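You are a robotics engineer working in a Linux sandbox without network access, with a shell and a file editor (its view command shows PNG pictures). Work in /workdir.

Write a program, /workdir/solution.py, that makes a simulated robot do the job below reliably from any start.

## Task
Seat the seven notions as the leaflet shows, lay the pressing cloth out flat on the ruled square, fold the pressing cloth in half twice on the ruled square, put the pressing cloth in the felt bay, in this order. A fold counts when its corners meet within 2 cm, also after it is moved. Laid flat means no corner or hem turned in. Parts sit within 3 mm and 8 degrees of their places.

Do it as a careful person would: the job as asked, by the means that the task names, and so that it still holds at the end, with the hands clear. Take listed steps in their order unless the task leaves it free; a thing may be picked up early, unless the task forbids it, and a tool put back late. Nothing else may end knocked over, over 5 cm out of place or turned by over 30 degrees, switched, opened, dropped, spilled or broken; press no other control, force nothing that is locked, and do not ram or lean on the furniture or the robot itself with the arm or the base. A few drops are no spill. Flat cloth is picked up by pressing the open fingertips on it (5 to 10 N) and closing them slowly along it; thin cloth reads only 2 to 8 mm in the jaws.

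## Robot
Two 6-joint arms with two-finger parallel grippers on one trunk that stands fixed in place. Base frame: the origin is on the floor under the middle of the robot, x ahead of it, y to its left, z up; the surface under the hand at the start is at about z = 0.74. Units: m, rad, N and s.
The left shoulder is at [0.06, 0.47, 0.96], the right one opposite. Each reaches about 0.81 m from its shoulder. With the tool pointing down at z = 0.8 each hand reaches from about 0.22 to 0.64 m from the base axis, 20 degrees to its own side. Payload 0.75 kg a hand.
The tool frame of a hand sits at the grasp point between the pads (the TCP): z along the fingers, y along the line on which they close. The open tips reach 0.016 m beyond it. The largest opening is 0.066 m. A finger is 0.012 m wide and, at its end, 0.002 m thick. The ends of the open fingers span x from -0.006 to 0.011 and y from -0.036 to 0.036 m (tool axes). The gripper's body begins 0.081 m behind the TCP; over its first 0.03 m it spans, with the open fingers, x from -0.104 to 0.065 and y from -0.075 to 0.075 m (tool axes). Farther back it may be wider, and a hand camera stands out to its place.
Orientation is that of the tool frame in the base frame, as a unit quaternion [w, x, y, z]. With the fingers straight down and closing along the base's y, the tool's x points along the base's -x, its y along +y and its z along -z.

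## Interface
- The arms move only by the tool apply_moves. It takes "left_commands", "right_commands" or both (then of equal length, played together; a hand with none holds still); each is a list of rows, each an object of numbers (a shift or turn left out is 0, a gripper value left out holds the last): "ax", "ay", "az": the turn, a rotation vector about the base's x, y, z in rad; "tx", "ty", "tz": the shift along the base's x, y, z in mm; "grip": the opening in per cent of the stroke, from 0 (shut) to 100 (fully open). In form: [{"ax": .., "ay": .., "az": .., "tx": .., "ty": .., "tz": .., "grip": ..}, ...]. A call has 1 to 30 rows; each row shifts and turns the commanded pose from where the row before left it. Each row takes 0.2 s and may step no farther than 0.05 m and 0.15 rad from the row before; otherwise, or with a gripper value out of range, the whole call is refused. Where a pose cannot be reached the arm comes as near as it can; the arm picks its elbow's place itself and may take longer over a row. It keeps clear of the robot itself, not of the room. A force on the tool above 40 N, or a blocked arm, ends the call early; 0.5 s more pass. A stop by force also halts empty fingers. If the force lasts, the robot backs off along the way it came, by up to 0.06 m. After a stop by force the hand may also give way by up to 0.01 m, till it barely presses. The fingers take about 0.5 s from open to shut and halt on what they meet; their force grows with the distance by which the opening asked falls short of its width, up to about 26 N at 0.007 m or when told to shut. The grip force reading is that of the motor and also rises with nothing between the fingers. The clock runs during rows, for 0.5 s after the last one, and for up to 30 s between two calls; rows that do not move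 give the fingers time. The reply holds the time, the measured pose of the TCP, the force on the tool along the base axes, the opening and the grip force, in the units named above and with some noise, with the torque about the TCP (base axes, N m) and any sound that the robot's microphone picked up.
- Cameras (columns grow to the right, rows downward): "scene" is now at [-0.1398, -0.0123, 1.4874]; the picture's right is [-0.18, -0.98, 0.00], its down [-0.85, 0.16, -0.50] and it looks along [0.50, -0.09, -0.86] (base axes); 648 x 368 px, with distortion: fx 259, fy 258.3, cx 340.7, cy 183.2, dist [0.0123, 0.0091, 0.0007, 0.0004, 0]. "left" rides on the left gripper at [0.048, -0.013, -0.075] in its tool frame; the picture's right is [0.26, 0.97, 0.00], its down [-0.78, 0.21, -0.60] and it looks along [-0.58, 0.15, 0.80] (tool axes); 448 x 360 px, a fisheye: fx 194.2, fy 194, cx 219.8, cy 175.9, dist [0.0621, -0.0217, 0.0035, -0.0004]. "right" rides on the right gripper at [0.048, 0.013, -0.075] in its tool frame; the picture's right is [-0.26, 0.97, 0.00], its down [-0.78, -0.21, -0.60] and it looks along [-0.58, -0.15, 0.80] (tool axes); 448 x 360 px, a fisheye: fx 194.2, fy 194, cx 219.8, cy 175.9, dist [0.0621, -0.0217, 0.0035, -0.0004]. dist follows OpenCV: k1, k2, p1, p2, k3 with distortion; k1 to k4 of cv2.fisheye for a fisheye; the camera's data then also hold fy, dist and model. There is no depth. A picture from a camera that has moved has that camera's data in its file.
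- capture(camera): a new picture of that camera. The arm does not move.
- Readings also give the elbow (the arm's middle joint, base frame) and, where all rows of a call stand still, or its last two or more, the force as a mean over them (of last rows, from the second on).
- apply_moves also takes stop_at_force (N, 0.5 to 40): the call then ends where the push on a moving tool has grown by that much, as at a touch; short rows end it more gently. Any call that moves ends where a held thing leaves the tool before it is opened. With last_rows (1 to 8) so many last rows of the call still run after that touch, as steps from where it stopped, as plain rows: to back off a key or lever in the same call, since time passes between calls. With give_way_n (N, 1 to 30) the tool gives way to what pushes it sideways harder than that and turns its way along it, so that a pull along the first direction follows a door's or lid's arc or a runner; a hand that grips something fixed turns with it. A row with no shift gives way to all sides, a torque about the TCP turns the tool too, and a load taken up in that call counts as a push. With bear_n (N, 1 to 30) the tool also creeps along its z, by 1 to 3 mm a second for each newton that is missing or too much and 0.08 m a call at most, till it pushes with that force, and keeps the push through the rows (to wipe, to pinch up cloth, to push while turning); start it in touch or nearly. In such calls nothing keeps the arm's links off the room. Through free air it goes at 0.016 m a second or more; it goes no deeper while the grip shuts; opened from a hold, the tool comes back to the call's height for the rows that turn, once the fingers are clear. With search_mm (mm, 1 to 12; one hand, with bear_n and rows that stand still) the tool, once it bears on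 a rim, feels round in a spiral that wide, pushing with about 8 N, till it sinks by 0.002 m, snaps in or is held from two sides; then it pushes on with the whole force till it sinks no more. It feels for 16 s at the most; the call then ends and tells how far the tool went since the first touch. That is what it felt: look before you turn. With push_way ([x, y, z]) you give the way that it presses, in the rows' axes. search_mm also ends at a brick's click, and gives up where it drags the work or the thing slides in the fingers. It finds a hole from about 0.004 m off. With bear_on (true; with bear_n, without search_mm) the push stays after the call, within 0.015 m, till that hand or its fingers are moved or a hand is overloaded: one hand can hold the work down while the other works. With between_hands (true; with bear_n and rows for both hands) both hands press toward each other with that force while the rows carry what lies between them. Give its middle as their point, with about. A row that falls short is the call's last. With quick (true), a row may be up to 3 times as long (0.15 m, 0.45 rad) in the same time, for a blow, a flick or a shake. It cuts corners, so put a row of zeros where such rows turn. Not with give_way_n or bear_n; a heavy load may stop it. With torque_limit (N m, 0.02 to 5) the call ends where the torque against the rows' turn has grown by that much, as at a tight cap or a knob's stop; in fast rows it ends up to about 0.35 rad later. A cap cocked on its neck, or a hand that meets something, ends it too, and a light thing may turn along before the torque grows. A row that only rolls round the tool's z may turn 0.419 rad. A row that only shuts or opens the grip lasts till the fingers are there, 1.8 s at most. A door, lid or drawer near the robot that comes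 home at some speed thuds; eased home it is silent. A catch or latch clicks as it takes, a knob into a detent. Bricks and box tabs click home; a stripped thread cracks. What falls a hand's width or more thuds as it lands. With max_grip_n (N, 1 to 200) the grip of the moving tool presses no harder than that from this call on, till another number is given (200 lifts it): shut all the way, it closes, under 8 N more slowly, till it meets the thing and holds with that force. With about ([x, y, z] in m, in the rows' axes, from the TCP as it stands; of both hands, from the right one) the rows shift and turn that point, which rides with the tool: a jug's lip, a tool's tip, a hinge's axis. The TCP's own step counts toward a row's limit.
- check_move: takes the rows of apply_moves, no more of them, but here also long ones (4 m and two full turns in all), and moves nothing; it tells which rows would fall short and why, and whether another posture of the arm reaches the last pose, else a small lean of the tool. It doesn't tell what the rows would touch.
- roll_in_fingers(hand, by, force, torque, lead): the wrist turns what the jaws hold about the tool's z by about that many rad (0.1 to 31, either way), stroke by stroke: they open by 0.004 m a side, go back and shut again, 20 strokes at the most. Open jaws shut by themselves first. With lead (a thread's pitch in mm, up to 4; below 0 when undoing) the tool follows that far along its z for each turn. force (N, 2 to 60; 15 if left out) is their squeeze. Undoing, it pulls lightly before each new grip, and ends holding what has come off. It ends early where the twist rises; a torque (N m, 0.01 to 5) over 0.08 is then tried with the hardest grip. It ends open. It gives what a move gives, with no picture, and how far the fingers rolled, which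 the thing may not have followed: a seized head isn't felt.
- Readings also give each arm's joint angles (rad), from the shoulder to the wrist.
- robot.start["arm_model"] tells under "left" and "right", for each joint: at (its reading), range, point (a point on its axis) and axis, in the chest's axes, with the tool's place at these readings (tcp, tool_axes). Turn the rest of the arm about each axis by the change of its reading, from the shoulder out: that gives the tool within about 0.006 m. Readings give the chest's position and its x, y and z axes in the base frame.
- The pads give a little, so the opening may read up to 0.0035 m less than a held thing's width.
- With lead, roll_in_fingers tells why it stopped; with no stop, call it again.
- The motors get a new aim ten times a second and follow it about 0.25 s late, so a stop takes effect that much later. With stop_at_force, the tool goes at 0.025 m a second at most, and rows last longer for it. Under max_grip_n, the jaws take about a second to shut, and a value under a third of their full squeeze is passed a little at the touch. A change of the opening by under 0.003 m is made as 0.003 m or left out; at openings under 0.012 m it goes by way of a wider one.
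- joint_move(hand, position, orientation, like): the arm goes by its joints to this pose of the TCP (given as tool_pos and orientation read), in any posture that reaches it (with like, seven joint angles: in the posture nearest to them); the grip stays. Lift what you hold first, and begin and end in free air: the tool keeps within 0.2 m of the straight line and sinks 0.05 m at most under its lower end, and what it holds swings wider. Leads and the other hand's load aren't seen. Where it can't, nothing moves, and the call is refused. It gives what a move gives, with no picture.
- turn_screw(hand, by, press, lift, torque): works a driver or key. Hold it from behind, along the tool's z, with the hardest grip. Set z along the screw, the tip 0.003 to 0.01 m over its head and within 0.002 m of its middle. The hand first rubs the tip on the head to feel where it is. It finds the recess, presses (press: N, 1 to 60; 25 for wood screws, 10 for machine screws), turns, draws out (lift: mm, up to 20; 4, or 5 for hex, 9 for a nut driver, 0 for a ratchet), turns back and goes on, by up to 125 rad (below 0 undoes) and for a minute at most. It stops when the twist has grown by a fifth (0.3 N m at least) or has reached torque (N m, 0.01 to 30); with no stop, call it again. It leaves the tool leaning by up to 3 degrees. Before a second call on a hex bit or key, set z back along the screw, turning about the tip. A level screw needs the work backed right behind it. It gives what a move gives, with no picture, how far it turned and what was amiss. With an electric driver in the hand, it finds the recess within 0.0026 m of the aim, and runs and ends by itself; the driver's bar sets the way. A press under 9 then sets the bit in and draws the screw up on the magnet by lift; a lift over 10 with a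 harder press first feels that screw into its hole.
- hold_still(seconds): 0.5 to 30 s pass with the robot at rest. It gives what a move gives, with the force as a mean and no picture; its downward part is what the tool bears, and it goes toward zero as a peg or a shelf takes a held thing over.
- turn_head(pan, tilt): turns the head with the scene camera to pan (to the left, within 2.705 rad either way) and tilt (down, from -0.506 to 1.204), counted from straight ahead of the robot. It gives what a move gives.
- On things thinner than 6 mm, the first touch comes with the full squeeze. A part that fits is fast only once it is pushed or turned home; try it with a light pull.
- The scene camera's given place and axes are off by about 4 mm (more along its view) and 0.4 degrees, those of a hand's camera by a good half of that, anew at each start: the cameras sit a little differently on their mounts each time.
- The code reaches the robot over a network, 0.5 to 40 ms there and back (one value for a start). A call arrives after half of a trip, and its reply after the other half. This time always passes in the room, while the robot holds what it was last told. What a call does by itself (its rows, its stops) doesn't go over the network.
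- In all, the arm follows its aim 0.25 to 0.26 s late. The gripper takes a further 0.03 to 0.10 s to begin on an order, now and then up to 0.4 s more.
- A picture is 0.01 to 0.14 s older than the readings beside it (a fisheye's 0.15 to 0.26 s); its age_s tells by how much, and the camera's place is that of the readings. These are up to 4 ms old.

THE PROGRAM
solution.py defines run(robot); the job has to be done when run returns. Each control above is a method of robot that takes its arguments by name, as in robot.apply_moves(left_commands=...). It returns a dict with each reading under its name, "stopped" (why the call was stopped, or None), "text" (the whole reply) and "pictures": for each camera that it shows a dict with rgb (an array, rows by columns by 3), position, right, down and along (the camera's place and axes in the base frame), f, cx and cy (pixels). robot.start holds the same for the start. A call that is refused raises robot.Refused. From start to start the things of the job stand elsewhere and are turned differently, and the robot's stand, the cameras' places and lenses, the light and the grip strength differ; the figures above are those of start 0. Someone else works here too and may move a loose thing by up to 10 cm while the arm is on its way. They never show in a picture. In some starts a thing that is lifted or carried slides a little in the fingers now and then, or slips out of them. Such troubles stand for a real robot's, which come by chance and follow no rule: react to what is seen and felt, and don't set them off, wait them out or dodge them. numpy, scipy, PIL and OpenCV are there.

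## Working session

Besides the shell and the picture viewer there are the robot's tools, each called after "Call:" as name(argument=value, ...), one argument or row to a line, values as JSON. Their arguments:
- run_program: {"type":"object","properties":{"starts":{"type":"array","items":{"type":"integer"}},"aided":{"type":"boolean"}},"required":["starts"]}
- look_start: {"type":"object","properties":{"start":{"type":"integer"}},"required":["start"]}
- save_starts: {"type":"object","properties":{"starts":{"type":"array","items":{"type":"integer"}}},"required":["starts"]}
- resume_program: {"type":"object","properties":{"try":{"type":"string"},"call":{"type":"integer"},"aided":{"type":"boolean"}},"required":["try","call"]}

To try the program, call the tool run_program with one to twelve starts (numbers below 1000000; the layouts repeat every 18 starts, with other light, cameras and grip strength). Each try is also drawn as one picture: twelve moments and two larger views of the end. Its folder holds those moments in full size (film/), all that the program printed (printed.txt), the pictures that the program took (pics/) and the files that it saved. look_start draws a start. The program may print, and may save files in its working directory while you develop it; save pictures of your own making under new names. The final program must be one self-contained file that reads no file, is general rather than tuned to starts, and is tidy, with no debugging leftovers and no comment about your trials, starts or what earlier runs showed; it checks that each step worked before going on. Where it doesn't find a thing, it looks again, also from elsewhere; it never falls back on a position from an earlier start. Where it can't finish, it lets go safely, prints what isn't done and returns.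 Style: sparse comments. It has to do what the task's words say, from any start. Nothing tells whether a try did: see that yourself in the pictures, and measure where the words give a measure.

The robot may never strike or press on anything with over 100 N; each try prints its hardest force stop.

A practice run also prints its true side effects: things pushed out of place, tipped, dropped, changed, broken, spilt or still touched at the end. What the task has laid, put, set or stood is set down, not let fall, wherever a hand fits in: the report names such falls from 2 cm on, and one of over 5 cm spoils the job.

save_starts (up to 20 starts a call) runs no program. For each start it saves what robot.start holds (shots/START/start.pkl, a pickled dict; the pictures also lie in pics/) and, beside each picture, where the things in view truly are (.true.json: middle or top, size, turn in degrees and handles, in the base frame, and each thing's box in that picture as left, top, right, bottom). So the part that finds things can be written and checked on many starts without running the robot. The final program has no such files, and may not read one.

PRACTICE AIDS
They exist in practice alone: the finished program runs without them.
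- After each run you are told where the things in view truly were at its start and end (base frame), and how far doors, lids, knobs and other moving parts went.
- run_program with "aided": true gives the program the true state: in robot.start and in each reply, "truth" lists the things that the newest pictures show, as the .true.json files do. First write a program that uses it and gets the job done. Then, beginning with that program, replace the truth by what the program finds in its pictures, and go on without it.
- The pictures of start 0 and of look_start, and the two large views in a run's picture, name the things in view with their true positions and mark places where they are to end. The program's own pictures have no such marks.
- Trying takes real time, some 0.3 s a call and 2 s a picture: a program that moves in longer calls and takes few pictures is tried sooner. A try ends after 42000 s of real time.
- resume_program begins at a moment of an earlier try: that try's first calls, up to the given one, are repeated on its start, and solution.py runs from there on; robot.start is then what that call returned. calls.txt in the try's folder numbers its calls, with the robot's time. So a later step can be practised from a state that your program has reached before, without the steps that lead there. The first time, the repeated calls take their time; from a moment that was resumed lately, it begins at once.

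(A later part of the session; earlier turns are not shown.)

Call:
resume_program(
  try="126_start5",
  call=545,
  aided=true,
)

```text
start 5: the program ran to its end; ended at 1140 s after 196 calls; force stops 0; side effects: none; picture: runs/139_start5/film.png
truly, at the start (base frame, m): blue cotton reel middle [0.321, 0.177, 0.764], turned 115.0 degrees; red cotton reel middle [0.451, 0.204, 0.76], turned -140.0 degrees; black cotton reel middle [0.346, 0.337, 0.764], turned -41.0 degrees; tailors thimble middle [0.394, 0.249, 0.755], turned -153.0 degrees; round tape measure middle [0.272, 0.31, 0.755], turned -87.0 degrees; little pincushion middle [0.252, 0.217, 0.763], turned -31.0 degrees; chalk pen middle [0.322, 0.259, 0.776], turned -27.0 degrees; pressing cloth middle [0.52, 0.341, 0.756], its own corners [[0.473, 0.446, 0.741], [0.46, 0.3, 0.74], [0.578, 0.287, 0.741], [0.589, 0.436, 0.741]], 30% lying open; ruled square top [0.4, -0.08, 0.74], turned -90.0 degrees; felt bay top [0.475, -0.415, 0.748], turned -90.0 degrees; pink notions tray middle [0.316, 0.232, 0.746], turned -87.0 degrees
truly, at the end (base frame, m): blue cotton reel middle [0.313, -0.326, 0.768], turned 64.0 degrees; red cotton reel middle [0.313, -0.386, 0.768], turned 176.0 degrees; black cotton reel middle [0.313, -0.446, 0.768], turned -179.0 degrees; tailors thimble middle [0.313, -0.507, 0.759], turned 66.0 degrees; round tape measure middle [0.254, -0.336, 0.759], turned -90.0 degrees; little pincushion middle [0.254, -0.421, 0.767], turned -92.0 degrees; chalk pen middle [0.255, -0.501, 0.78], turned -127.0 degrees; pressing cloth middle [0.493, -0.093, 0.744], its own corners [[0.411, -0.243, 0.741], [0.447, -0.222, 0.741], [0.47, 0.037, 0.768], [0.436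, 0.048, 0.762]], 48% lying open; ruled square top [0.4, -0.08, 0.74], turned -90.0 degrees; felt bay top [0.467, -0.415, 0.748], turned -90.0 degrees; wooden fitting tray middle [0.402, -0.416, 0.758], turned -90.0 degrees; pink notions tray middle [0.317, 0.227, 0.746], turned -88.0 degrees
7, 1], [189, 516, 1]] top 49 []
state at 754.8 754.8
13 shift_cloth None [0.0, 25.1]
22 shift_cloth None [0.0, 0.0]
25 choose_pair ([([-43, 147], (0, 0), np.float64(0.25)), ([120, 57], (0, 1), np.float64(0.28))], array([0., 0., 0.])) [0.0, 0.0]
36 pinch right [101.  44.   1.] yaw 39 lean 11 drift [-1. -1. 14.] w 0.0019 True
   [call 46 stop] stopped in row 7 (left hand): the held thing left the tool; the commanded pose is now the measured one []
49 pinch left [-42. 132.   0.] yaw -83 lean 0 drift [ 3.  2. 16.] w 0.0015 True
49 take_two_corners True [1.5, 1.9]
54 lay_out True [1.5, 1.9]
57 release_cloth None [0.0, 0.0]
72 close_look ([-133, 122], 18) [65.7, 0.0]
85 sweep_out None [13.3, 0.0]
91 close_look ([-139, 131], 7) [65.7, 0.0]
== call 91 t 932.5 flat
    [[159, 117, 4], [-139, 126, 14], [-144, -170, 1], [153, -167, 1]] top 16 []
    area 0.972 [([-142, 130], 9), ([-140, -167], -1), ([148, -163], -4), ([148, 116], -6)]
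104 take True [1.9, 1.9]
110 first_fold True [30.4, 30.4]
== call 113 t 978.3 f1
    [[16, 131, 1], [8, 127, 1], [10, -170, 1], [11, -168, 2]] top 12 [2, 8]
    area 0.497 [([-133, 118], 2), ([-135, -179], 7), ([8, -165], -2), ([14, 128], -3)]
== call 124 t 1003.5 turn
    [[170, -37, 1], [167, -28, 1], [-132, -41, 1], [-129, -41, 2]] top 12 [3, 9]
    area 0.504 [([-144, 108], 7), ([-132, -39], 1), ([167, -33], -3), ([152, 110], -6)]
127 loose_corner [167, -34] [0.0, 66.0]
130 loose_corner [-134, -40] [0.0, 66.0]
   [call 142 stop] stopped in row 10 (left hand): the held thing left the tool; the commanded pose is now the measured one []
142 pinch_edge False [20.1, 20.5]
145 second_fold False [43.7, 43.7]
145 put_down None [43.7, 43.7]
== call 148 t 1039.8 f2
    [[152, -32, 1], [152, -21, 1], [-136, -42, 1], [-134, -42, 6]] top 18 [5, 11]
    area 0.487 [([-158, 106], 14), ([-139, -37], 0), ([152, -27], 1), ([133, 116], -6)]
156 shift_cloth None [43.7, 0.0]
159 choose_pair ([([-162, 17], (1, 1), np.float64(0.76)), ([130, 29], (1, 0), np.float64(0.24))], array([0., 0., 0.])) [43.7, 0.0]
168 pinch right [107.  19.   1.] yaw 48 lean 8 drift [ 1. -9.  9.] w 0.0025 True
178 pinch left [-123.   14.    0.] yaw -51 lean 4 drift [-2. -3. 14.] w 0.0019 True
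178 take_two_corners True [1.9, 2.5]
183 lay_out True [1.9, 2.5]
186 release_cloth None [0.0, 0.0]
== call 196 t 1139.5 flat
    [[11, -163, 1], [47, -142, 1], [70, 117, 28], [36, 128, 22]] top 32 [36, 41]
    area 0.505 [([55, 135], 10), ([14, -159], 0), ([160, -158], -4), ([203, 148], 0)]
```

```bash
cd /workdir && python3 - <<'E'
s=open('src/b_robot.py').read()
s=s.replace('''        """Runs one pose a row for each arm; False if the call stopped or fell short."""
        count = len(next(iter(paths.values())))
        for first in range(0, count, 30):
''','''        """Runs one pose a row for each arm; False if the call stopped or fell short.

        Cloth that shifts between moving fingers stops a call as if it had been lost, so the rows then go on.
        """
        first, count = 0, len(next(iter(paths.values())))
        while first < count:
''')
s=s.replace('''            if not done:
                return False
        return True

    def move(''','''            shifted = grips and re.search(r"row (\\d+).*held thing left", self.reply["stopped"] or "")
            if not (done or shifted):
                return False
            first += 30 if done else int(shifted[1])
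        return True

    def move(''')
open('src/b_robot.py','w').write(s)
s=open('src/a_geometry.py').read()
s=s.replace("import itertools\n","import itertools\nimport re\n")
open('src/a_geometry.py','w').write(s)
s=open('src/i_job.py').read()
a=s.index("def lying_as"); b=s.index("def put_down")
s=s[:a]+'''WHOLE, STRIP, TURNED_STRIP, QUARTER = (1, 1), (1, 0.5), (0.5, 1), (0.5, 0.5)


def lies_as(cloth, shape):
    """Whether the cloth is a rectangle with these parts of its width across and along the ruled square."""
    corners = cloth.sheet()
    return (corners is not None and 0.88 < cloth.area / (np.prod(shape) * CLOTH ** 2) < 1.1
            and np.abs(sides_of(corners) - CLOTH * np.array(shape * 2)).max() < 0.028)


'''+s[b:]
a=s.index("def spread_and_fold"); b=s.index("def run(")
s=s[:a]+'''def reshape(rig, cloth, step, before, after):
    """The cloth once the step has given it its new shape; None if it has lost the old one instead."""
    for _ in range(3):
        if cloth is None or not lies_as(cloth, before):
            break
        if not step(rig, cloth):
            put_down(rig)
        cloth = survey(rig)
        if lies_as(cloth, after):
            return cloth
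    return None


def spread_and_fold(rig):
    cloth = smooth(rig) if hang_and_lay(rig) else None
    cloth = reshape(rig, cloth, first_fold, WHOLE, STRIP)
    cloth = reshape(rig, cloth, turn_strip, STRIP, TURNED_STRIP)
    return reshape(rig, cloth, second_fold, TURNED_STRIP, QUARTER)


def stow(rig, cloth, notions):
    for _ in range(3):
        if cloth.sheet() is None:
            break
        draw_taut(rig, cloth)
        find_tray(rig, notions)
        cloth = survey(rig)
        if not lies_as(cloth, QUARTER):
            continue
        if take_folded(rig, cloth):
            lay_in_bay(rig)
            find_tray(rig, notions)
            checks = find_checks(survey(rig).view, rig.mat)
            return checks is not None and (np.abs(rig.tray.local(checks) - BAY)[:, :2] < BAY_SIZE / 2).all()
        put_down(rig)
        cloth = survey(rig)
    return False


'''+s[b:]
open('src/i_job.py','w').write(s)
s=open('e70.py').read()
a=s.index("wrap_fn('lying_as'"); b=s.index("wrap_fn('smooth'")
s=s[:a]+'''def told(r,c,sh):
    if LAST.get('told') is not c and sh!=WHOLE: LAST['told']=c; note({STRIP:'f1',TURNED_STRIP:'turn',QUARTER:'f2'}[sh],r); shape()
    elif not r: print('   not',sh)
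wrap_fn('lies_as',told)
'''+s[b:]
s=s.replace("wrap_fn('make_room',lambda r,*a:note('seated'))","wrap_fn('make_room',lambda r,*a:'STATE' in globals() or note('seated'))")
s=s.replace("round(c.misfit,2)","float(round(c.misfit,2))")
a=s.index("        steps=["); b=s.index("        if Q.get('last',9)<5")
s=s[:a]+'''        steps=[(first_fold,WHOLE,STRIP),(turn_strip,STRIP,TURNED_STRIP),(second_fold,TURNED_STRIP,QUARTER)]
        cloth=smooth(rig) if S==1 else survey(rig)
        for step in steps[max(S-2,0):Q.get('last',9)-1]: cloth=reshape(rig,cloth,*step)
'''+s[b:]
s=s.replace("    if 'STATE' not in globals() and not Q.get('cloth'): return real_run(robot)\n","""    if 'STATE' not in globals() and not Q.get('cloth'):
        n=[0]
        def limit(*a):
            n[0]+=1
            if n[0]>Q.get('rounds',2): raise Failed('dev limit')
            return _saf(*a)
        _saf=spread_and_fold; globals()['spread_and_fold']=limit
        return real_run(robot)
""")
open('e70.py','w').write(s)
E
./p.sh e70.py '' 'Q=dict(rounds=1,brief=1)'
```

```text
(no output)
```

Call:
run_program(
  starts=[0,1,4,11,16,7],
  aided=true,
)

```text
start 0: the program ran to its end; ended at 1082 s after 697 calls; force stops 2, the hardest at 59 N; side effects: none; picture: runs/140_start0/film.png
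truly, at the start (base frame, m): blue cotton reel middle [0.363, 0.155, 0.764], turned 179.0 degrees; red cotton reel middle [0.37, 0.352, 0.764], turned -89.0 degrees; black cotton reel middle [0.392, 0.268, 0.764], turned 78.0 degrees; tailors thimble middle [0.297, 0.219, 0.755], turned 163.0 degrees; round tape measure middle [0.281, 0.357, 0.755], turned 74.0 degrees; little pincushion middle [0.293, 0.271, 0.763], turned -150.0 degrees; chalk pen middle [0.311, 0.174, 0.776], turned 47.0 degrees; pressing cloth middle [0.52, 0.341, 0.756], its own corners [[0.473, 0.446, 0.741], [0.46, 0.3, 0.74], [0.578, 0.287, 0.741], [0.589, 0.436, 0.741]], 30% lying open; ruled square top [0.4, -0.08, 0.74], turned -90.0 degrees; felt bay top [0.475, -0.415, 0.748], turned -90.0 degrees; pink notions tray middle [0.323, 0.255, 0.746], turned -89.0 degrees; patched orange t-shirt middle [0.756, 0.321, 0.778], its own corners (two of the hem, then the upper outer ends) [[0.786, 0.298, 0.745], [0.728, 0.309, 0.745], [0.661, 0.288, 0.745], [0.806, 0.364, 0.745]], the middle of its top edge [0.721, 0.325, 0.804], 17% lying open; mending basket middle [0.745, 0.315, 0.767], turned -90.0 degrees
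truly, at the end (base frame, m): blue cotton reel middle [0.319, -0.325, 0.768], turned 130.0 degrees; red cotton reel middle [0.319, -0.385, 0.768], turned 102.0 degrees; black cotton reel middle [0.319, -0.445, 0.768], turned -45.0 degrees; tailors thimble middle [0.319, -0.505, 0.759], turned 56.0 degrees; round tape measure middle [0.26, -0.335, 0.759], turned -91.0 degrees; little pincushion middle [0.261, -0.419, 0.767], turned 132.0 degrees; chalk pen middle [0.261, -0.499, 0.78], turned -35.0 degrees; pressing cloth middle [0.379, -0.046, 0.742], its own corners [[0.532, -0.108, 0.75], [0.536, -0.106, 0.741], [0.239, -0.123, 0.741], [0.241, -0.122, 0.745]], 51% lying open; ruled square top [0.4, -0.08, 0.74], turned -90.0 degrees; felt bay top [0.473, -0.415, 0.748], turned -90.0 degrees; wooden fitting tray middle [0.408, -0.415, 0.758], turned -90.0 degrees; pink notions tray middle [0.323, 0.255, 0.746], turned -89.0 degrees; folded blue t-shirt middle [0.705, -0.47, 0.771], turned -89.0 degrees
516 seated 0.3 | 601 flat 0.98 | 621 f1 [7, 10] | 633 turn [8, 10] | 655 f2 NO [8, 9] | 677 f2 NO [6, 9] | 697 f2 NO [4, 10]

start 1: the program ran to its end; ended at 1059 s after 675 calls; force stops 3, the hardest at 55 N; side effects: none; picture: runs/140_start1/film.png
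truly, at the start (base frame, m): blue cotton reel middle [0.292, 0.122, 0.764], turned 109.0 degrees; red cotton reel middle [0.392, 0.318, 0.764], turned -97.0 degrees; black cotton reel middle [0.354, 0.274, 0.764], turned 96.0 degrees; tailors thimble middle [0.338, 0.137, 0.755], turned -102.0 degrees; round tape measure middle [0.301, 0.314, 0.755], turned -97.0 degrees; little pincushion middle [0.29, 0.23, 0.763], turned -97.0 degrees; chalk pen middle [0.244, 0.203, 0.776], turned -31.0 degrees; pressing cloth middle [0.52, 0.291, 0.756], its own corners [[0.473, 0.396, 0.741], [0.46, 0.25, 0.74], [0.578, 0.237, 0.741], [0.589, 0.386, 0.741]], 30% lying open; ruled square top [0.4, -0.13, 0.74], turned -90.0 degrees; felt bay top [0.475, -0.465, 0.748], turned -90.0 degrees; pink notions tray middle [0.33, 0.23, 0.746], turned -97.0 degrees; leaflet middle [0.694, -0.098, 0.873], turned -96.0 degrees; patched orange t-shirt middle [0.756, 0.271, 0.778], its own corners (two of the hem, then the upper outer ends) [[0.786, 0.248, 0.745], [0.728, 0.259, 0.745], [0.661, 0.238, 0.745], [0.806, 0.314, 0.745]], the middle of its top edge [0.721, 0.275, 0.804], 17% lying open; mending basket middle [0.745, 0.265, 0.767], turned -90.0 degrees
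truly, at the end (base frame, m): blue cotton reel middle [0.32, -0.377, 0.768], turned 31.0 degrees; red cotton reel middle [0.32, -0.437, 0.768], turned 97.0 degrees; black cotton reel middle [0.32, -0.496, 0.768], turned 45.0 degrees; tailors thimble middle [0.32, -0.557, 0.759], turned 141.0 degrees; round tape measure middle [0.261, -0.387, 0.759], turned -89.0 degrees; little pincushion middle [0.261, -0.472, 0.767], turned 156.0 degrees; chalk pen middle [0.262, -0.551, 0.78], turned -120.0 degrees; pressing cloth middle [0.373, -0.089, 0.742], its own corners [[0.525, -0.162, 0.741], [0.53, -0.153, 0.741], [0.233, -0.16, 0.742], [0.231, -0.159, 0.741]], 52% lying open; ruled square top [0.4, -0.13, 0.74], turned -90.0 degrees; felt bay top [0.473, -0.466, 0.748], turned -90.0 degrees; wooden fitting tray middle [0.408, -0.466, 0.758], turned -90.0 degrees; pink notions tray middle [0.33, 0.229, 0.746], turned -97.0 degrees; folded blue t-shirt middle [0.705, -0.52, 0.771], turned -89.0 degrees
489 seated 0.3 | 575 flat 0.99 | 596 f1 [4, 5] | 608 turn [4, 6] | 632 f2 NO [2, 10] | 653 f2 NO [3, 10] | 675 f2 NO [2, 10]

start 4: the program ran to its end; ended at 791 s after 546 calls; force stops 0; side effects: none; picture: runs/140_start4/film.png
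truly, at the start (base frame, m): blue cotton reel middle [0.434, 0.161, 0.764], turned 82.0 degrees; red cotton reel middle [0.382, 0.104, 0.764], turned 111.0 degrees; black cotton reel middle [0.446, 0.226, 0.764], turned 150.0 degrees; tailors thimble middle [0.295, 0.111, 0.755], turned 57.0 degrees; round tape measure middle [0.352, 0.318, 0.755], turned 94.0 degrees; little pincushion middle [0.322, 0.226, 0.763], turned 37.0 degrees; chalk pen middle [0.349, 0.177, 0.776], turned -177.0 degrees; pressing cloth middle [0.57, 0.291, 0.756], its own corners [[0.523, 0.396, 0.741], [0.51, 0.25, 0.74], [0.628, 0.237, 0.741], [0.639, 0.386, 0.741]], 30% lying open; ruled square top [0.45, -0.13, 0.74], turned -90.0 degrees; felt bay top [0.525, -0.465, 0.748], turned -90.0 degrees; pink notions tray middle [0.375, 0.215, 0.746], turned -90.0 degrees
truly, at the end (base frame, m): blue cotton reel middle [0.365, -0.377, 0.768], turned 17.0 degrees; red cotton reel middle [0.365, -0.437, 0.768], turned 2.0 degrees; black cotton reel middle [0.365, -0.497, 0.768], turned 103.0 degrees; tailors thimble middle [0.365, -0.556, 0.759], turned -60.0 degrees; round tape measure middle [0.305, -0.387, 0.759], turned -92.0 degrees; little pincushion middle [0.307, -0.472, 0.767], turned -43.0 degrees; chalk pen middle [0.307, -0.552, 0.78], turned 87.0 degrees; pressing cloth middle [0.43, -0.159, 0.746], its own corners [[0.311, 0.012, 0.758], [0.332, -0.237, 0.741], [0.558, -0.226, 0.741], [0.456, -0.228, 0.759]], 62% lying open; ruled square top [0.45, -0.13, 0.74], turned -90.0 degrees; felt bay top [0.518, -0.466, 0.748], turned -90.0 degrees; wooden fitting tray middle [0.453, -0.466, 0.758], turned -90.0 degrees; pink notions tray middle [0.376, 0.215, 0.746], turned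 -90.0 degrees
503 seated 0.3 | 542 hang NO 0.62

start 11: the program ran to its end; ended at 1043 s after 662 calls; force stops 0; side effects: none; picture: runs/140_start11/film.png
truly, at the start (base frame, m): blue cotton reel middle [0.467, 0.17, 0.764], turned -87.0 degrees; red cotton reel middle [0.444, 0.344, 0.764], turned 172.0 degrees; black cotton reel middle [0.424, 0.225, 0.764], turned -81.0 degrees; tailors thimble middle [0.491, 0.253, 0.755], turned -68.0 degrees; round tape measure middle [0.346, 0.37, 0.755], turned 33.0 degrees; little pincushion middle [0.398, 0.175, 0.763], turned 92.0 degrees; chalk pen middle [0.521, 0.198, 0.772], turned 148.0 degrees; pressing cloth middle [0.62, 0.341, 0.756], its own corners [[0.573, 0.446, 0.741], [0.56, 0.3, 0.74], [0.678, 0.287, 0.741], [0.689, 0.436, 0.741]], 30% lying open; ruled square top [0.5, -0.08, 0.74], turned -90.0 degrees; felt bay top [0.575, -0.415, 0.748], turned -90.0 degrees; pink notions tray middle [0.412, 0.264, 0.746], turned -87.0 degrees
truly, at the end (base frame, m): blue cotton reel middle [0.418, -0.325, 0.768], turned -159.0 degrees; red cotton reel middle [0.417, -0.385, 0.768], turned 36.0 degrees; black cotton reel middle [0.418, -0.445, 0.768], turned -145.0 degrees; tailors thimble middle [0.417, -0.506, 0.759], turned 178.0 degrees; round tape measure middle [0.359, -0.335, 0.759], turned -92.0 degrees; little pincushion middle [0.358, -0.42, 0.767], turned 28.0 degrees; chalk pen middle [0.358, -0.5, 0.78], turned 57.0 degrees; pressing cloth middle [0.529, -0.027, 0.746], its own corners [[0.605, -0.092, 0.744], [0.605, -0.085, 0.741], [0.592, -0.087, 0.756], [0.601, -0.098, 0.757]], 26% lying open; ruled square top [0.5, -0.08, 0.74], turned -90.0 degrees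; felt bay top [0.571, -0.415, 0.748], turned -90.0 degrees; wooden fitting tray middle [0.506, -0.415, 0.758], turned -90.0 degrees; pink notions tray middle [0.412, 0.264, 0.746], turned -87.0 degrees
483 seated 0.3 | 577 flat 1.0 | 599 f1 [3, 8] | 611 turn [3, 9] | 662 f2 NO [21]

start 16: the program ran to its end; ended at 1007 s after 651 calls; force stops 0; side effects: none; picture: runs/140_start16/film.png
truly, at the start (base frame, m): blue cotton reel middle [0.319, 0.243, 0.764], turned -175.0 degrees; red cotton reel middle [0.39, 0.304, 0.764], turned -32.0 degrees; black cotton reel middle [0.325, 0.3, 0.764], turned -154.0 degrees; tailors thimble middle [0.263, 0.108, 0.755], turned -133.0 degrees; round tape measure middle [0.259, 0.304, 0.755], turned 174.0 degrees; little pincushion middle [0.331, 0.128, 0.763], turned 88.0 degrees; chalk pen middle [0.237, 0.204, 0.776], turned -127.0 degrees; pressing cloth middle [0.519, 0.291, 0.756], its own corners [[0.473, 0.396, 0.741], [0.46, 0.25, 0.74], [0.578, 0.237, 0.741], [0.589, 0.386, 0.741]], 30% lying open; ruled square top [0.4, -0.13, 0.74], turned -90.0 degrees; felt bay top [0.475, -0.465, 0.748], turned -90.0 degrees; pink notions tray middle [0.321, 0.198, 0.746], turned -87.0 degrees
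truly, at the end (base frame, m): blue cotton reel middle [0.319, -0.375, 0.768], turned 126.0 degrees; red cotton reel middle [0.319, -0.435, 0.768], turned -157.0 degrees; black cotton reel middle [0.319, -0.495, 0.768], turned 80.0 degrees; tailors thimble middle [0.319, -0.556, 0.759], turned 117.0 degrees; round tape measure middle [0.26, -0.384, 0.759], turned -87.0 degrees; little pincushion middle [0.261, -0.47, 0.767], turned 11.0 degrees; chalk pen middle [0.261, -0.549, 0.78], turned 144.0 degrees; pressing cloth middle [0.401, -0.123, 0.741], its own corners [[0.537, 0.03, 0.753], [0.252, 0.021, 0.754], [0.261, -0.263, 0.741], [0.558, -0.261, 0.741]], 96% lying open; ruled square top [0.4, -0.13, 0.74], turned -90.0 degrees; felt bay top [0.473, -0.465, 0.748], turned -90.0 degrees; wooden fitting tray middle [0.408, -0.465, 0.758], turned -90.0 degrees; pink notions tray middle [0.321, 0.198, 0.746], turned -87.0 degrees
546 seated 0.3 | 647 flat NO 0.96

start 7: the program ran to its end; ended at 1111 s after 692 calls; force stops 2, the hardest at 50 N; side effects: none; picture: runs/140_start7/film.png
truly, at the start (base frame, m): blue cotton reel middle [0.395, 0.175, 0.764], turned -127.0 degrees; red cotton reel middle [0.454, 0.154, 0.76], turned 123.0 degrees; black cotton reel middle [0.283, 0.157, 0.764], turned -37.0 degrees; tailors thimble middle [0.269, 0.211, 0.755], turned -139.0 degrees; round tape measure middle [0.269, 0.373, 0.755], turned -46.0 degrees; little pincushion middle [0.379, 0.358, 0.763], turned 43.0 degrees; chalk pen middle [0.339, 0.217, 0.776], turned 13.0 degrees; pressing cloth middle [0.519, 0.341, 0.756], its own corners [[0.473, 0.446, 0.741], [0.46, 0.3, 0.74], [0.577, 0.287, 0.741], [0.589, 0.436, 0.741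]], 30% lying open; ruled square top [0.4, -0.08, 0.74], turned -90.0 degrees; felt bay top [0.475, -0.415, 0.748], turned -90.0 degrees; pink notions tray middle [0.325, 0.265, 0.746], turned -90.0 degrees; patched orange t-shirt middle [0.756, 0.321, 0.778], its own corners (two of the hem, then the upper outer ends) [[0.786, 0.298, 0.745], [0.728, 0.309, 0.745], [0.661, 0.289, 0.745], [0.806, 0.364, 0.745]], the middle of its top edge [0.721, 0.325, 0.804], 17% lying open; leaflet middle [0.746, -0.087, 0.873], turned -104.0 degrees; mending basket middle [0.745, 0.315, 0.767], turned -90.0 degrees; wooden fitting tray middle [0.41, -0.415, 0.758], turned -90.0 degrees
truly, at the end (base frame, m): blue cotton reel middle [0.319, -0.325, 0.768], turned 174.0 degrees; red cotton reel middle [0.32, -0.384, 0.768], turned 3.0 degrees; black cotton reel middle [0.32, -0.445, 0.768], turned -144.0 degrees; tailors thimble middle [0.32, -0.506, 0.759], turned 100.0 degrees; round tape measure middle [0.26, -0.336, 0.759], turned -90.0 degrees; little pincushion middle [0.261, -0.42, 0.767], turned -49.0 degrees; chalk pen middle [0.261, -0.5, 0.78], turned -73.0 degrees; pressing cloth middle [0.374, -0.043, 0.742], its own corners [[0.523, -0.122, 0.748], [0.528, -0.114, 0.741], [0.241, -0.108, 0.741], [0.238, -0.106, 0.742]], 51% lying open; ruled square top [0.4, -0.08, 0.74], turned -90.0 degrees; felt bay top [0.473, -0.414, 0.748], turned -90.0 degrees; wooden fitting tray middle [0.408, -0.415, 0.758], turned -90.0 degrees; pink notions tray middle [0.325, 0.265, 0.746], turned -90.0 degrees; folded blue t-shirt middle [0.705, -0.469, 0.771], turned -89.0 degrees
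488 seated 0.3 | 595 flat 0.96 | 617 f1 [1, 8] | 628 turn [1, 9] | 651 f2 NO [7, 9] | 672 f2 NO [2, 8] | 692 f2 NO [3, 11]
```

```bash
cd /workdir; for s in 0 1 7; do echo "--- $s"; sed -n '/ turn$/,$p' runs/140_start$s/log.txt | head -12 | cut -c1-260; done; for s in 4 16; do echo "--- $s"; sed -n '/ seated$/,$p' runs/140_start$s/log.txt | head -30 | cut -c1-200; done; echo --- 11;  sed -n '/ turn$/,$p' runs/140_start11/log.txt | head -20 | cut -c1-260
```

```text
--- 0
== call 633 t 983.0 turn
    [[169, -26, 11], [173, -26, 1], [-125, -35, 2], [-121, -33, 9]] top 12 [8, 10]
    area 0.517 [([-142, 116], 11), ([-120, -33], -1), ([179, -25], 3), ([163, 121], 2)]
636 loose_corner [173, -27] [0.0, 65.8]
639 loose_corner [-126, -35] [0.0, 65.8]
   [call 649 stop] stopped in row 4 (right hand): the force on the tool passed its limit at 59 N (the readings are from after the stop); the commanded pose is now the measured one []
649 pinch_edge False [49.0, 57.1]
652 second_fold False [42.9, 45.2]
652 put_down None [42.9, 45.2]
== call 655 t 1016.9 f2
    [[158, -23, 10], [161, -23, 1], [-135, -37, 1], [-131, -36, 8]] top 12 [8, 9]
    area 0.512 [([-152, 114], 10), ([-132, -35], -2), ([161, -21], -5), ([150, 125], 2)]
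--- 1
== call 608 t 955.7 turn
    [[169, -35, 1], [170, -29, 1], [-129, -37, 1], [-131, -35, 4]] top 12 [4, 6]
    area 0.501 [([-142, 115], 8), ([-127, -32], -1), ([173, -32], -1), ([156, 114], 0)]
611 loose_corner [169, -32] [0.0, 66.0]
614 loose_corner [-132, -35] [0.0, 66.0]
   [call 626 stop] stopped in row 9 (right hand): the force on the tool passed its limit at 49 N (the readings are from after the stop); the commanded pose is now the measured one []
626 pinch_edge False [30.9, 26.8]
629 second_fold False [43.9, 43.7]
629 put_down None [43.9, 43.7]
== call 632 t 992.1 f2
    [[150, -34, 2], [155, -25, 1], [-139, -33, 3], [-141, -32, 2]] top 14 [2, 10]
    area 0.491 [([-151, 116], 8), ([-140, -29], 0), ([157, -29], 4), ([139, 115], -2)]
--- 7
== call 628 t 997.0 turn
    [[165, -28, 10], [164, -26, 1], [-132, -35, 1], [-133, -35, 1]] top 13 [1, 9]
    area 0.507 [([-151, 117], 11), ([-131, -32], -2), ([166, -24], -8), ([149, 121], 0)]
631 loose_corner [164, -27] [0.0, 65.8]
634 loose_corner [-135, -35] [0.0, 65.8]
   [call 645 stop] stopped in row 8 (left hand): the force on the tool passed its limit at 46 N (the readings are from after the stop); the commanded pose is now the measured one []
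645 pinch_edge False [28.6, 30.7]
648 second_fold False [43.7, 43.7]
648 put_down None [43.7, 43.7]
== call 651 t 1038.9 f2
    [[146, -32, 8], [149, -27, 1], [-135, -32, 1], [-128, -29, 2]] top 16 [7, 9]
    area 0.497 [([-164, 117], 9), ([-143, -29], 4), ([152, -28], 0), ([132, 117], -3)]
--- 4
== call 503 t 703.8 seated
    [[73, 526, 1], [60, 380, 0], [178, 367, 1], [189, 516, 1]] top 49 []
511 shift_cloth None [0.0, 24.6]
521 shift_cloth None [0.0, 0.0]
524 choose_pair ([([-113, 149], (0, 0), 0.3), ([93, 131], (0, 1), 0.21)], array([0., 0., 0.])) [0.0, 0.0]
535 pinch right [ 81. 113.   2.] yaw 56 lean 23 drift [-1. -3. 12.] w 0.0018 True
539 take_two_corners False [66.0, 1.8]
542 release_cloth None [0.0, 0.0]
== call 542 t 781.5 hang
    [[-139, 142, 18], [-118, -107, 1], [108, -96, 1], [6, -98, 19]] top 27 []
545 release_cloth None [0.0, 0.0]
545 put_down None [0.0, 0.0]
Not done: folding the cloth and stowing it (dev limit).
--- 16
== call 546 t 784.8 seated
    [[73, 526, 1], [60, 380, 0], [178, 367, 1], [189, 516, 1]] top 49 []
554 shift_cloth None [0.0, 25.4]
564 shift_cloth None [0.0, 0.0]
567 choose_pair ([([-64, 160], (0, 0), 0.29), ([108, 115], (0, 1), 0.25)], array([0., 0., 0.])) [0.0, 0.0]
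576 pinch right [ 94. 100.   1.] yaw 49 lean 11 drift [ 0.  0. 14.] w 0.0014 True
586 pinch left [-68. 148.   0.] yaw -72 lean 0 drift [-3. -2. 15.] w 0.0022 True
586 take_two_corners True [2.2, 1.4]
591 lay_out True [1.9, 1.4]
594 release_cloth None [0.0, 0.0]
609 close_look ([-134, 142], 16) [66.0, 0.0]
622 sweep_out None [12.7, 0.0]
628 close_look ([-149, 159], 22) [65.6, 0.0]
641 sweep_out None [12.6, 0.0]
647 close_look ([-152, 157], 12) [65.9, 0.0]
== call 647 t 996.9 flat
    [[137, 160, 13], [-148, 151, 14], [-139, -133, 1], [158, -131, 1]] top 14 []
    area 0.913 [([-152, 155], 11), ([-133, -129], -1), ([152, -131], -1), ([131, 149], -14)]
650 release_cloth None [65.9, 0.0]
650 put_down None [65.9, 0.0]
Not done: folding the cloth and stowing it (dev limit).
--- 11
== call 611 t 958.9 turn
    [[141, -34, 8], [140, -28, 1], [-158, -33, 1], [-159, -34, 4]] top 12 [3, 9]
    area 0.513 [([-174, 120], 14), ([-156, -29], -4), ([140, -29], -5), ([134, 118], 1)]
614 loose_corner [139, -30] [0.0, 66.0]
617 loose_corner [-158, -32] [0.0, 66.0]
   [call 629 stop] stopped in row 10 (right hand): the held thing left the tool; the commanded pose is now the measured one []
629 pinch_edge True [21.4, 23.2]
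648 take True [1.5, 2.5]
651 landing ([[-167, 99, 8], [-151, -11, 8]], [[61, 126], [66, 3]], [[106, -13, 6], [106, -5, 1], [-160, -23, 19], [-169, -38, 26]]) [1.5, 2.5]
659 second_fold True [16.1, 16.1]
== call 662 t 1043.2 f2
    [[105, -12, 4], [105, -5, 1], [92, -7, 16], [101, -18, 17]] top 32 [21]
    area 0.269 [([-48, 125], 8), ([-37, -27], 8), ([94, -8], -22), ([135, 135], 26)]
   not (0.5, 1)
662 put_down None [16.1, 16.1]
Not done: folding the cloth and stowing it (dev limit).
```

```bash
cd /workdir && cat cm.py; cat > last.py <<'E'
from dev import *
# last.py RUN:call[,RUN:call...]  -> the kept pictures at those calls (scene ones zoomed on the cloth)
ims=[]
for a in sys.argv[1].split(','):
    r,calls=a.split(':'); V=views(r)
    for c in calls.split('+'):
        v=min(V,key=lambda v:abs(v.call-int(c)))
        if v.fisheye: im=upright(v)[:,44:404]
        else:
            t=v.truth.get('pressing cloth'); P=np.array(t['own_corners'])+v.mat.p-v.truth['ruled square']['top'] if t else None
            c0=v.project(v.mat.p[None]+[[0,float(sys.argv[3]) if len(sys.argv)>3 else 0,0]])[0].astype(int); rr=75; o=np.maximum(c0-rr,0); S=360/(2*rr); im=big(v.rgb[o[1]:o[1]+2*rr,o[0]:o[0]+2*rr],S)
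            if t: dots(im,v.project(P)-o,S,r=2.5)
        ims.append(label(im,f'{r} {v.call} {v.tag[:22]}'))
show('a',montage(ims,int(sys.argv[2]) if len(sys.argv)>2 else 4,1.0))
E
python3 last.py 140_start4:524+539,140_start16:604+644,140_start11:651+662 3
```

```text
from dev import *
# cm.py RUN calls [height] : top views with rim
V=[v for v in views(sys.argv[1]) if v.call in eval(sys.argv[2])]
ims=[]
for v in V:
    c=ClothMap(v,v.mat,0.001,float(sys.argv[3]) if len(sys.argv)>3 else 0.001)
    im=np.clip(c.plan.draw(v),0,255).astype(np.uint8); im[c.mask&~ndimage.binary_erosion(c.mask)]=(255,255,0)
    i=c.plan.index(c.rim).round().astype(int); im[i[:,1],i[:,0]]=(255,0,0)
    C=np.array(v.truth['pressing cloth']['own_corners'])+v.mat.p-v.truth['ruled square']['top']
    dots(im,c.plan.index(C),1,(255,0,255),2)
    ims.append(label(im[::-1,::-1],f'{v.call} {v.tag} {getattr(v,"sure","")}'))
show('a',montage(ims,3,1.0))
```

View /workdir/view/a.png

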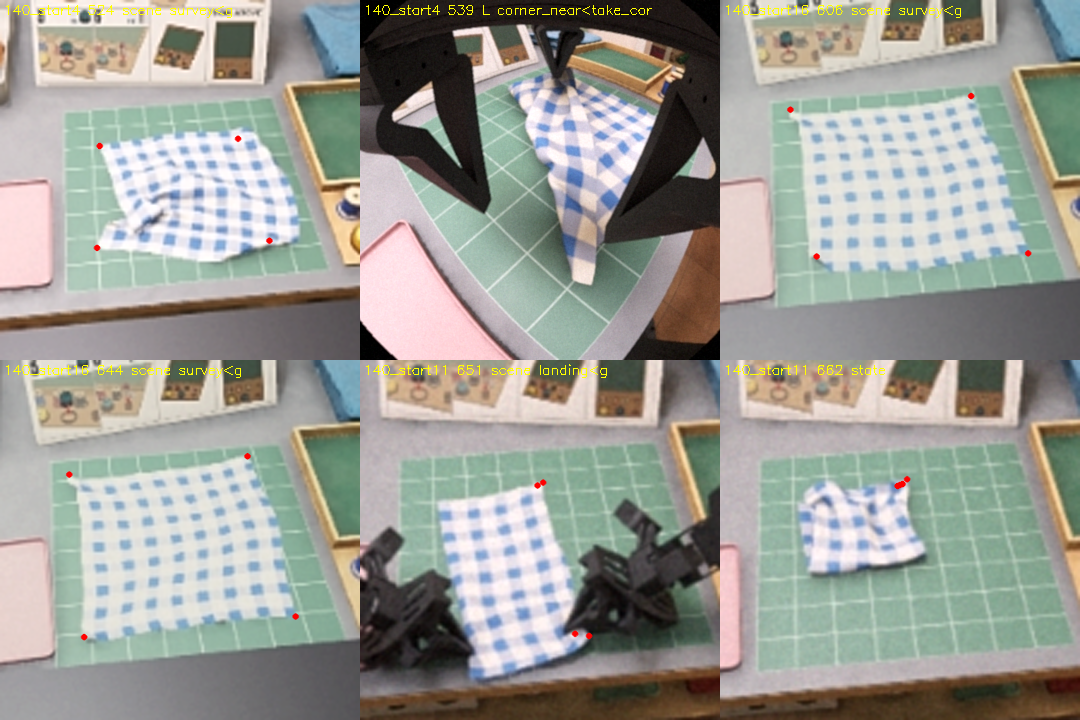

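```bash
cd /workdir && python3 - <<'E'
s=open('src/h_fold.py').read()
s=s.replace("TWO_LAYERS = 0.002\nFOUR_LAYERS = 0.0035","TWO_LAYERS = 0.001\nFOUR_LAYERS = 0.003")
a=s.index("    widths = np.linspace(OPENING, shut, int("); b=s.index("def look_down")
s=s[:a]+'''    if not press(rig, poses, dict.fromkeys(spots, OPENING), load):
        return False
    for _ in range(4):
        width = max(arm.width for arm in spots)
        widths = np.linspace(width, shut, int(abs(width - shut) / 0.004) + 2)[1:]
        if rig.play({arm: [at(arm, width) for width in widths] for arm in spots}, dict.fromkeys(spots, widths), load, stop_at_force=20):
            return True
        thickness -= 0.001
    return False


'''+s[b:]
s=s.replace('''    spots gives each hand its point on the hem, the direction into the cloth and its yaw.
''','''    spots gives each hand its point on the hem, the direction into the cloth and its yaw. The hand tilts by the
    thickness of the layers, so that the outer finger skims the mat, and less if that finger sticks.
''')
s=s.replace('''        """Arches the end, which then stays clear of the mat."""''','''        """Arches the end, which then stays clear of the mat, and tells where its corners have got to."""''')
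s=s.replace('''TWO_LAYERS)
        rig.move({arm: arm.pose.shifted(UP * 0.004)''','''TWO_LAYERS)
        arched = {arm: near[arm] + self.ahead * ((tip_of(arm) - near[arm]) @ self.ahead - 0.034) + 0.004 * way
                  for arm, way in self.inward.items()}
        rig.move({arm: arm.pose.shifted(UP * 0.004)''')
s=s.replace('''        lift(rig, *rig.arms)
        return done

    def take(self, near):''','''        lift(rig, *rig.arms)
        return arched if done else None

    def take(self, near):''')
s=s.replace('''    arched = {arm: p + 0.015 * ahead + 0.004 * page.inward[arm] for arm, p in near.items()}
    return page.raise_end(near) and page.take(arched)''','''    arched = page.raise_end(near)
    return arched is not None and page.take(arched)''')
open('src/h_fold.py','w').write(s)
s=open('src/d_cloth_sight.py').read()
s=s.replace('''    def square_corner(self, guess''','''    def dent(self, corners):
        """How far the outline strays inside the straight sides between these corners."""
        sides = np.float32([1e3 * corner.p[:2] for corner in corners])
        return max(cv2.pointPolygonTest(sides, tuple(1e3 * p[:2]), True) for p in self.rim) / 1e3

    def square_corner(self, guess''')
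open('src/d_cloth_sight.py','w').write(s)
s=open('e70.py').read()
s=s.replace("say('take',cls=Page);","say('raise_end',lambda e:[mm(p)[:2] for p in e.values()],Page); say('take',cls=Page);")
s=s.replace("round(c.area/0.09,3),C and [","round(c.area/0.09,3),C and round(1e3*c.dent(C)),C and [")
open('e70.py','w').write(s)
E
cat > t1.py <<'E'
from dev import *
import glob,pickle
for r in sorted(glob.glob('runs/140_*')+glob.glob('runs/126_*')+glob.glob('runs/124_*')+glob.glob('runs/13[1479]_*')):
    S=pickle.load(open(r+'/log.pkl','rb'))[1]; free=S[max(S)].get('room',(0,(-1,1)))[1]; out=[]
    for v in views(r[5:]):
        t=v.truth.get('pressing cloth')
        if v.fisheye or not t or not (v.tag.startswith('scene survey') or v.tag=='state'): continue
        c=ClothMap(v,v.mat,free=free); C=c.sheet()
        if C and (t['lies_open']>0.85 or t['lies_open']<0.56): out.append(f"{v.call}:{t['lies_open']}/{c.area/0.09:.2f}/{1e3*c.dent(C):.0f}")
    print(r[5:],np.round(free,3),' '.join(out))
E
python3 t1.py; ./p.sh e70.py 140 'Q=dict(first=4)'
```

```text
124_start1 [-1  1] 91:0.97/0.94/15 94:0.97/0.94/15 113:0.98/0.95/5 115:0.98/0.95/4 139:0.5/0.49/5 150:0.52/0.50/7
124_start11 [-1  1] 104:0.97/1.00/15 107:0.97/1.00/15 126:0.98/1.01/15 132:0.98/1.01/15 158:0.52/0.51/20 169:0.53/0.53/25
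124_start13 [-1  1] 95:0.98/0.98/7 98:0.98/0.98/7 113:0.98/0.97/8 119:0.98/0.97/10 142:0.51/0.51/4 154:0.52/0.51/6
124_start2 [-1  1] 41:0.55/0.33/42 104:0.96/0.96/15 107:0.96/0.96/15 127:0.96/0.97/12 133:0.96/0.97/14 140:0.96/0.97/13 152:0.9/0.95/32
124_start5 [-1  1] 
124_start7 [-1  1] 92:0.98/0.96/15 95:0.98/0.96/14 114:0.99/0.97/7 120:0.99/0.97/6 144:0.52/0.50/7 157:0.52/0.51/7
126_start11 [-1  1] 
126_start16 [-1  1] 
126_start2 [-1  1] 564:1.0/0.97/14 568:1.0/0.97/14 587:1.0/0.97/6 593:1.0/0.97/6 596:1.0/0.97/6 618:0.52/0.50/7 631:0.52/0.50/8 689:0.28/0.26/6
126_start3 [-1  1] 561:0.99/0.96/17 565:0.99/0.96/17 584:0.97/0.95/10 590:0.97/0.95/9 593:0.97/0.95/10 615:0.52/0.50/6 628:0.51/0.50/5 657:0.49/0.48/10
126_start5 [-1  1] 
126_start9 [-1  1] 655:0.99/0.96/15 658:0.99/0.96/15 678:1.0/0.97/6 684:1.0/0.97/7 687:1.0/0.97/8 710:0.51/0.50/7 723:0.52/0.50/6 752:0.5/0.48/10
131_start3 [-0.2    0.188] 2:0.52/0.50/6 5:0.52/0.50/6 18:0.51/0.50/6 92:0.27/0.25/6
134_start3 [-0.2    0.188] 3:0.51/0.50/6 77:0.27/0.25/6 91:0.25/0.26/7
137_start3 [-0.2    0.188] 3:0.51/0.50/6 60:0.27/0.26/5 73:0.25/0.25/4 98:0.25/0.26/6
139_start5 [-0.199  0.159] 69:0.98/0.95/14 88:1.0/0.97/6 113:0.52/0.50/5 124:0.51/0.50/4 148:0.51/0.49/9 150:0.51/0.49/9 159:0.5/0.48/8 196:0.48/0.51/16
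140_start0 [-0.199  0.182] 579:0.96/0.96/14 598:0.98/0.98/9 621:0.52/0.51/6 633:0.51/0.52/7 655:0.52/0.51/7 677:0.51/0.51/9 697:0.51/0.53/10
140_start1 [-0.202  0.203] 553:0.99/0.95/15 572:0.99/0.95/8 596:0.52/0.50/6 608:0.52/0.50/6 632:0.52/0.49/6 653:0.51/0.50/6 675:0.52/0.53/24
140_start11 [-0.199  0.189] 555:1.0/0.97/15 574:1.0/0.98/10 599:0.51/0.51/7 611:0.52/0.51/8 662:0.26/0.27/14
140_start16 [-0.2    0.179] 606:0.97/0.93/14 625:0.94/0.90/12 644:0.96/0.91/8
140_start4 [-0.201  0.193] 
140_start7 [-0.198  0.193] 553:0.98/0.97/16 573:0.98/0.95/11 592:0.96/0.93/10 617:0.51/0.51/6 628:0.51/0.51/7 651:0.52/0.50/5 672:0.51/0.51/7 692:0.51/0.53/35
```

Call:
resume_program(
  try="140_start0",
  call=633,
  aided=true,
)

```text
start 0: the program ran to its end; ended at 1114 s after 90 calls; force stops 1, the hardest at 40 N; side effects: none; picture: runs/141_start0/film.png
truly, at the start (base frame, m): blue cotton reel middle [0.363, 0.155, 0.764], turned 179.0 degrees; red cotton reel middle [0.37, 0.352, 0.764], turned -89.0 degrees; black cotton reel middle [0.392, 0.268, 0.764], turned 78.0 degrees; tailors thimble middle [0.297, 0.219, 0.755], turned 163.0 degrees; round tape measure middle [0.281, 0.357, 0.755], turned 74.0 degrees; little pincushion middle [0.293, 0.271, 0.763], turned -150.0 degrees; chalk pen middle [0.311, 0.174, 0.776], turned 47.0 degrees; pressing cloth middle [0.52, 0.341, 0.756], its own corners [[0.473, 0.446, 0.741], [0.46, 0.3, 0.74], [0.578, 0.287, 0.741], [0.589, 0.436, 0.741]], 30% lying open; ruled square top [0.4, -0.08, 0.74], turned -90.0 degrees; felt bay top [0.475, -0.415, 0.748], turned -90.0 degrees; pink notions tray middle [0.323, 0.255, 0.746], turned -89.0 degrees; patched orange t-shirt middle [0.756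, 0.321, 0.778], its own corners (two of the hem, then the upper outer ends) [[0.786, 0.298, 0.745], [0.728, 0.309, 0.745], [0.661, 0.288, 0.745], [0.806, 0.364, 0.745]], the middle of its top edge [0.721, 0.325, 0.804], 17% lying open; mending basket middle [0.745, 0.315, 0.767], turned -90.0 degrees
truly, at the end (base frame, m): blue cotton reel middle [0.319, -0.325, 0.768], turned 130.0 degrees; red cotton reel middle [0.319, -0.385, 0.768], turned 102.0 degrees; black cotton reel middle [0.319, -0.445, 0.768], turned -45.0 degrees; tailors thimble middle [0.319, -0.505, 0.759], turned 56.0 degrees; round tape measure middle [0.26, -0.335, 0.759], turned -91.0 degrees; little pincushion middle [0.261, -0.419, 0.767], turned 132.0 degrees; chalk pen middle [0.261, -0.499, 0.78], turned -35.0 degrees; pressing cloth middle [0.465, -0.031, 0.744], its own corners [[0.54, -0.098, 0.748], [0.543, -0.099, 0.741], [0.531, -0.087, 0.75], [0.538, -0.1, 0.753]], 26% lying open; ruled square top [0.4, -0.08, 0.74], turned -90.0 degrees; felt bay top [0.473, -0.415, 0.748], turned -90.0 degrees; leaflet middle [0.691, -0.06, 0.873], turned -84.0 degrees; pink notions tray middle [0.323, 0.255, 0.746], turned -89.0 degrees; wooden fitting tray middle [0.408, -0.415, 0.758], turned -90.0 degrees; mending basket middle [0.745, 0.315, 0.767], turned -90.0 degrees; folded blue t-shirt middle [0.705, -0.47, 0.771], turned -89.0 degrees; folded blue t-shirt middle [0.715, -0.466, 0.75], turned -91.0 degrees
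FAILED the fitting tray was not found
```

```bash
cd /workdir && cut -c1-250 runs/141_start0/log.txt | grep -v "^  File\|~~~"; grep -n "def look_at_tray" -A32 src/f_notions.py; python3 last.py 141_start0:63+66+69+72 4
```

```text
state at 983.0 983.0
== call 3 t 984.1 turn
    [[169, -26, 11], [173, -26, 1], [-125, -35, 2], [-121, -33, 9]] top 12 [8, 10]
    area 0.517 7 [([-141, 116], 11), ([-121, -33], -1), ([180, -25], 4), ([163, 121], 2)]
6 loose_corner [174, -27] [0.0, 65.8]
9 loose_corner [-126, -35] [0.0, 65.8]
   [call 21 stop] stopped in row 4 (right hand): the force on the tool changed by as much as was asked; the commanded pose now lies on the row's line, as far along as the tool got []
22 pinch_edge True [23.2, 22.6]
25 raise_end [[-118, 113], [-106, -31]] [43.5, 43.8]
43 take True [3.5, 9.9]
46 landing ([[-125, 92, 10], [-118, -9, 10]], [[96, 104], [109, -14]], [[142, -29, 10], [146, -29, 1], [-139, -23, 13], [-140, -27, 22]]) [3.5, 9.9]
54 second_fold True [16.2, 15.9]
== call 57 t 1076.8 f2
    [[142, -27, 8], [144, -28, 1], [133, -16, 10], [141, -29, 13]] top 22 [18]
    area 0.254 4 [([-6, 114], 7), ([-2, -42], 2), ([152, -26], 0), ([135, 120], 5)]
   [call 63 stop] stopped in row 4 (right hand): the force on the tool passed its limit at 40 N (the readings are from after the stop) (hand on the other arm); the commanded pose is now the measured one []
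   [call 64 stop] None ['right hand out of reach, approached as far as the arm can: row 1 (row 1: the arm would meet the other arm; short by 0.005 m and 0.0 rad)']
   [call 65 stop] None ['right hand out of reach, approached as far as the arm can: row 2 (row 2: the arm would meet the other arm; short by 0.004 m and 0.0 rad)']
   [call 66 stop] None ['left hand out of reach, approached as far as the arm can: row 1 (row 1: the arm would meet the other arm; short by 0.004 m and 0.0 rad)']
   [call 67 stop] None ['right hand out of reach, approached as far as the arm can: row 2 (row 2: the arm would meet the other arm; short by 0.019 m and 0.035 rad)']
   [call 70 stop] None ['right hand out of reach, approached as far as the arm can: row 1 (row 1: the arm would meet the other arm; short by 0.02 m and 0.017 rad)']
   [call 73 stop] None ['right hand out of reach, approached as far as the arm can: row 1 (row 1: the arm would meet the other arm; short by 0.02 m and 0.017 rad)']
   [call 76 stop] None ['right hand out of reach, approached as far as the arm can: row 1 (row 1: the arm would meet the other arm; short by 0.02 m and 0.017 rad)']
   [call 79 stop] None ['right hand out of reach, approached as far as the arm can: row 1 (row 1: the arm would meet the other arm; short by 0.02 m and 0.017 rad)']
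   [call 82 stop] None ['right hand out of reach, approached as far as the arm can: row 1 (row 1: the arm would meet the other arm; short by 0.02 m and 0.017 rad)']
   [call 85 stop] None ['right hand out of reach, approached as far as the arm can: row 1 (row 1: the arm would meet the other arm; short by 0.019 m and 0.017 rad)']
   [call 88 stop] None ['right hand out of reach, approached as far as the arm can: row 1 (row 1: the arm would meet the other arm; short by 0.018 m and 0.017 rad)']
Traceback (most recent call last):
<run_path>.Failed: the fitting tray was not found

249:def look_at_tray(rig, notions, held=None):
250-    """The view of the right camera with the tray's pose in it, which also checks what the hand holds."""
251-    view = clear_look(rig, rig.right)
252-    if held and not check_hold(rig.right, held, view):
253-        return view, None
254-    hidden = [held.pose(held.points)] if held else []
255-    hidden += [notion.pose(notion.points) for notion in notions if notion.seated]
256-    tray = see_tray(view, rig.tray, hidden)
257-    if tray is not None:
258-        rig.tray = flat_pose(0, 0, bearing(tray.R[:, 0]), TABLE + BOARD)
259-        rig.tray.p[:2] = (tray([-0.12, 0, 0]) - rig.tray([-0.12, 0, 0]))[:2]
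260-        for notion in notions:
261-            if notion.seated:
262-                notion.pose = rig.tray * Pose(notion.seat, np.eye(3))
263-    return view, tray
264-
265-
266-def find_tray(rig, notions):
267-    if not any(look_at_tray(rig, notions)[1] for _ in lookouts(rig, rig.right)):
268-        raise Failed("the fitting tray was not found")
269-
270-
271-def off_seat(rig, notion, notions):
272-    """Where the held notion's foot is from its seat and how much it tilts, with the seat's place; None if unseen."""
273-    tray = look_at_tray(rig, notions, notion)[1]
274-    if tray is None:
275-        return None
276-    seat = tray(notion.seat)
277-    return notion.pose.p - seat, length(np.cross(notion.pose.R[:, 2], tray.R[:, 2])), seat
278-
279-
280-def line_up(rig, notion, notions, yaw, aim):
281-    """Brings the held notion to this offset from its seat and gives the seat's place; None if that is not near."""
```

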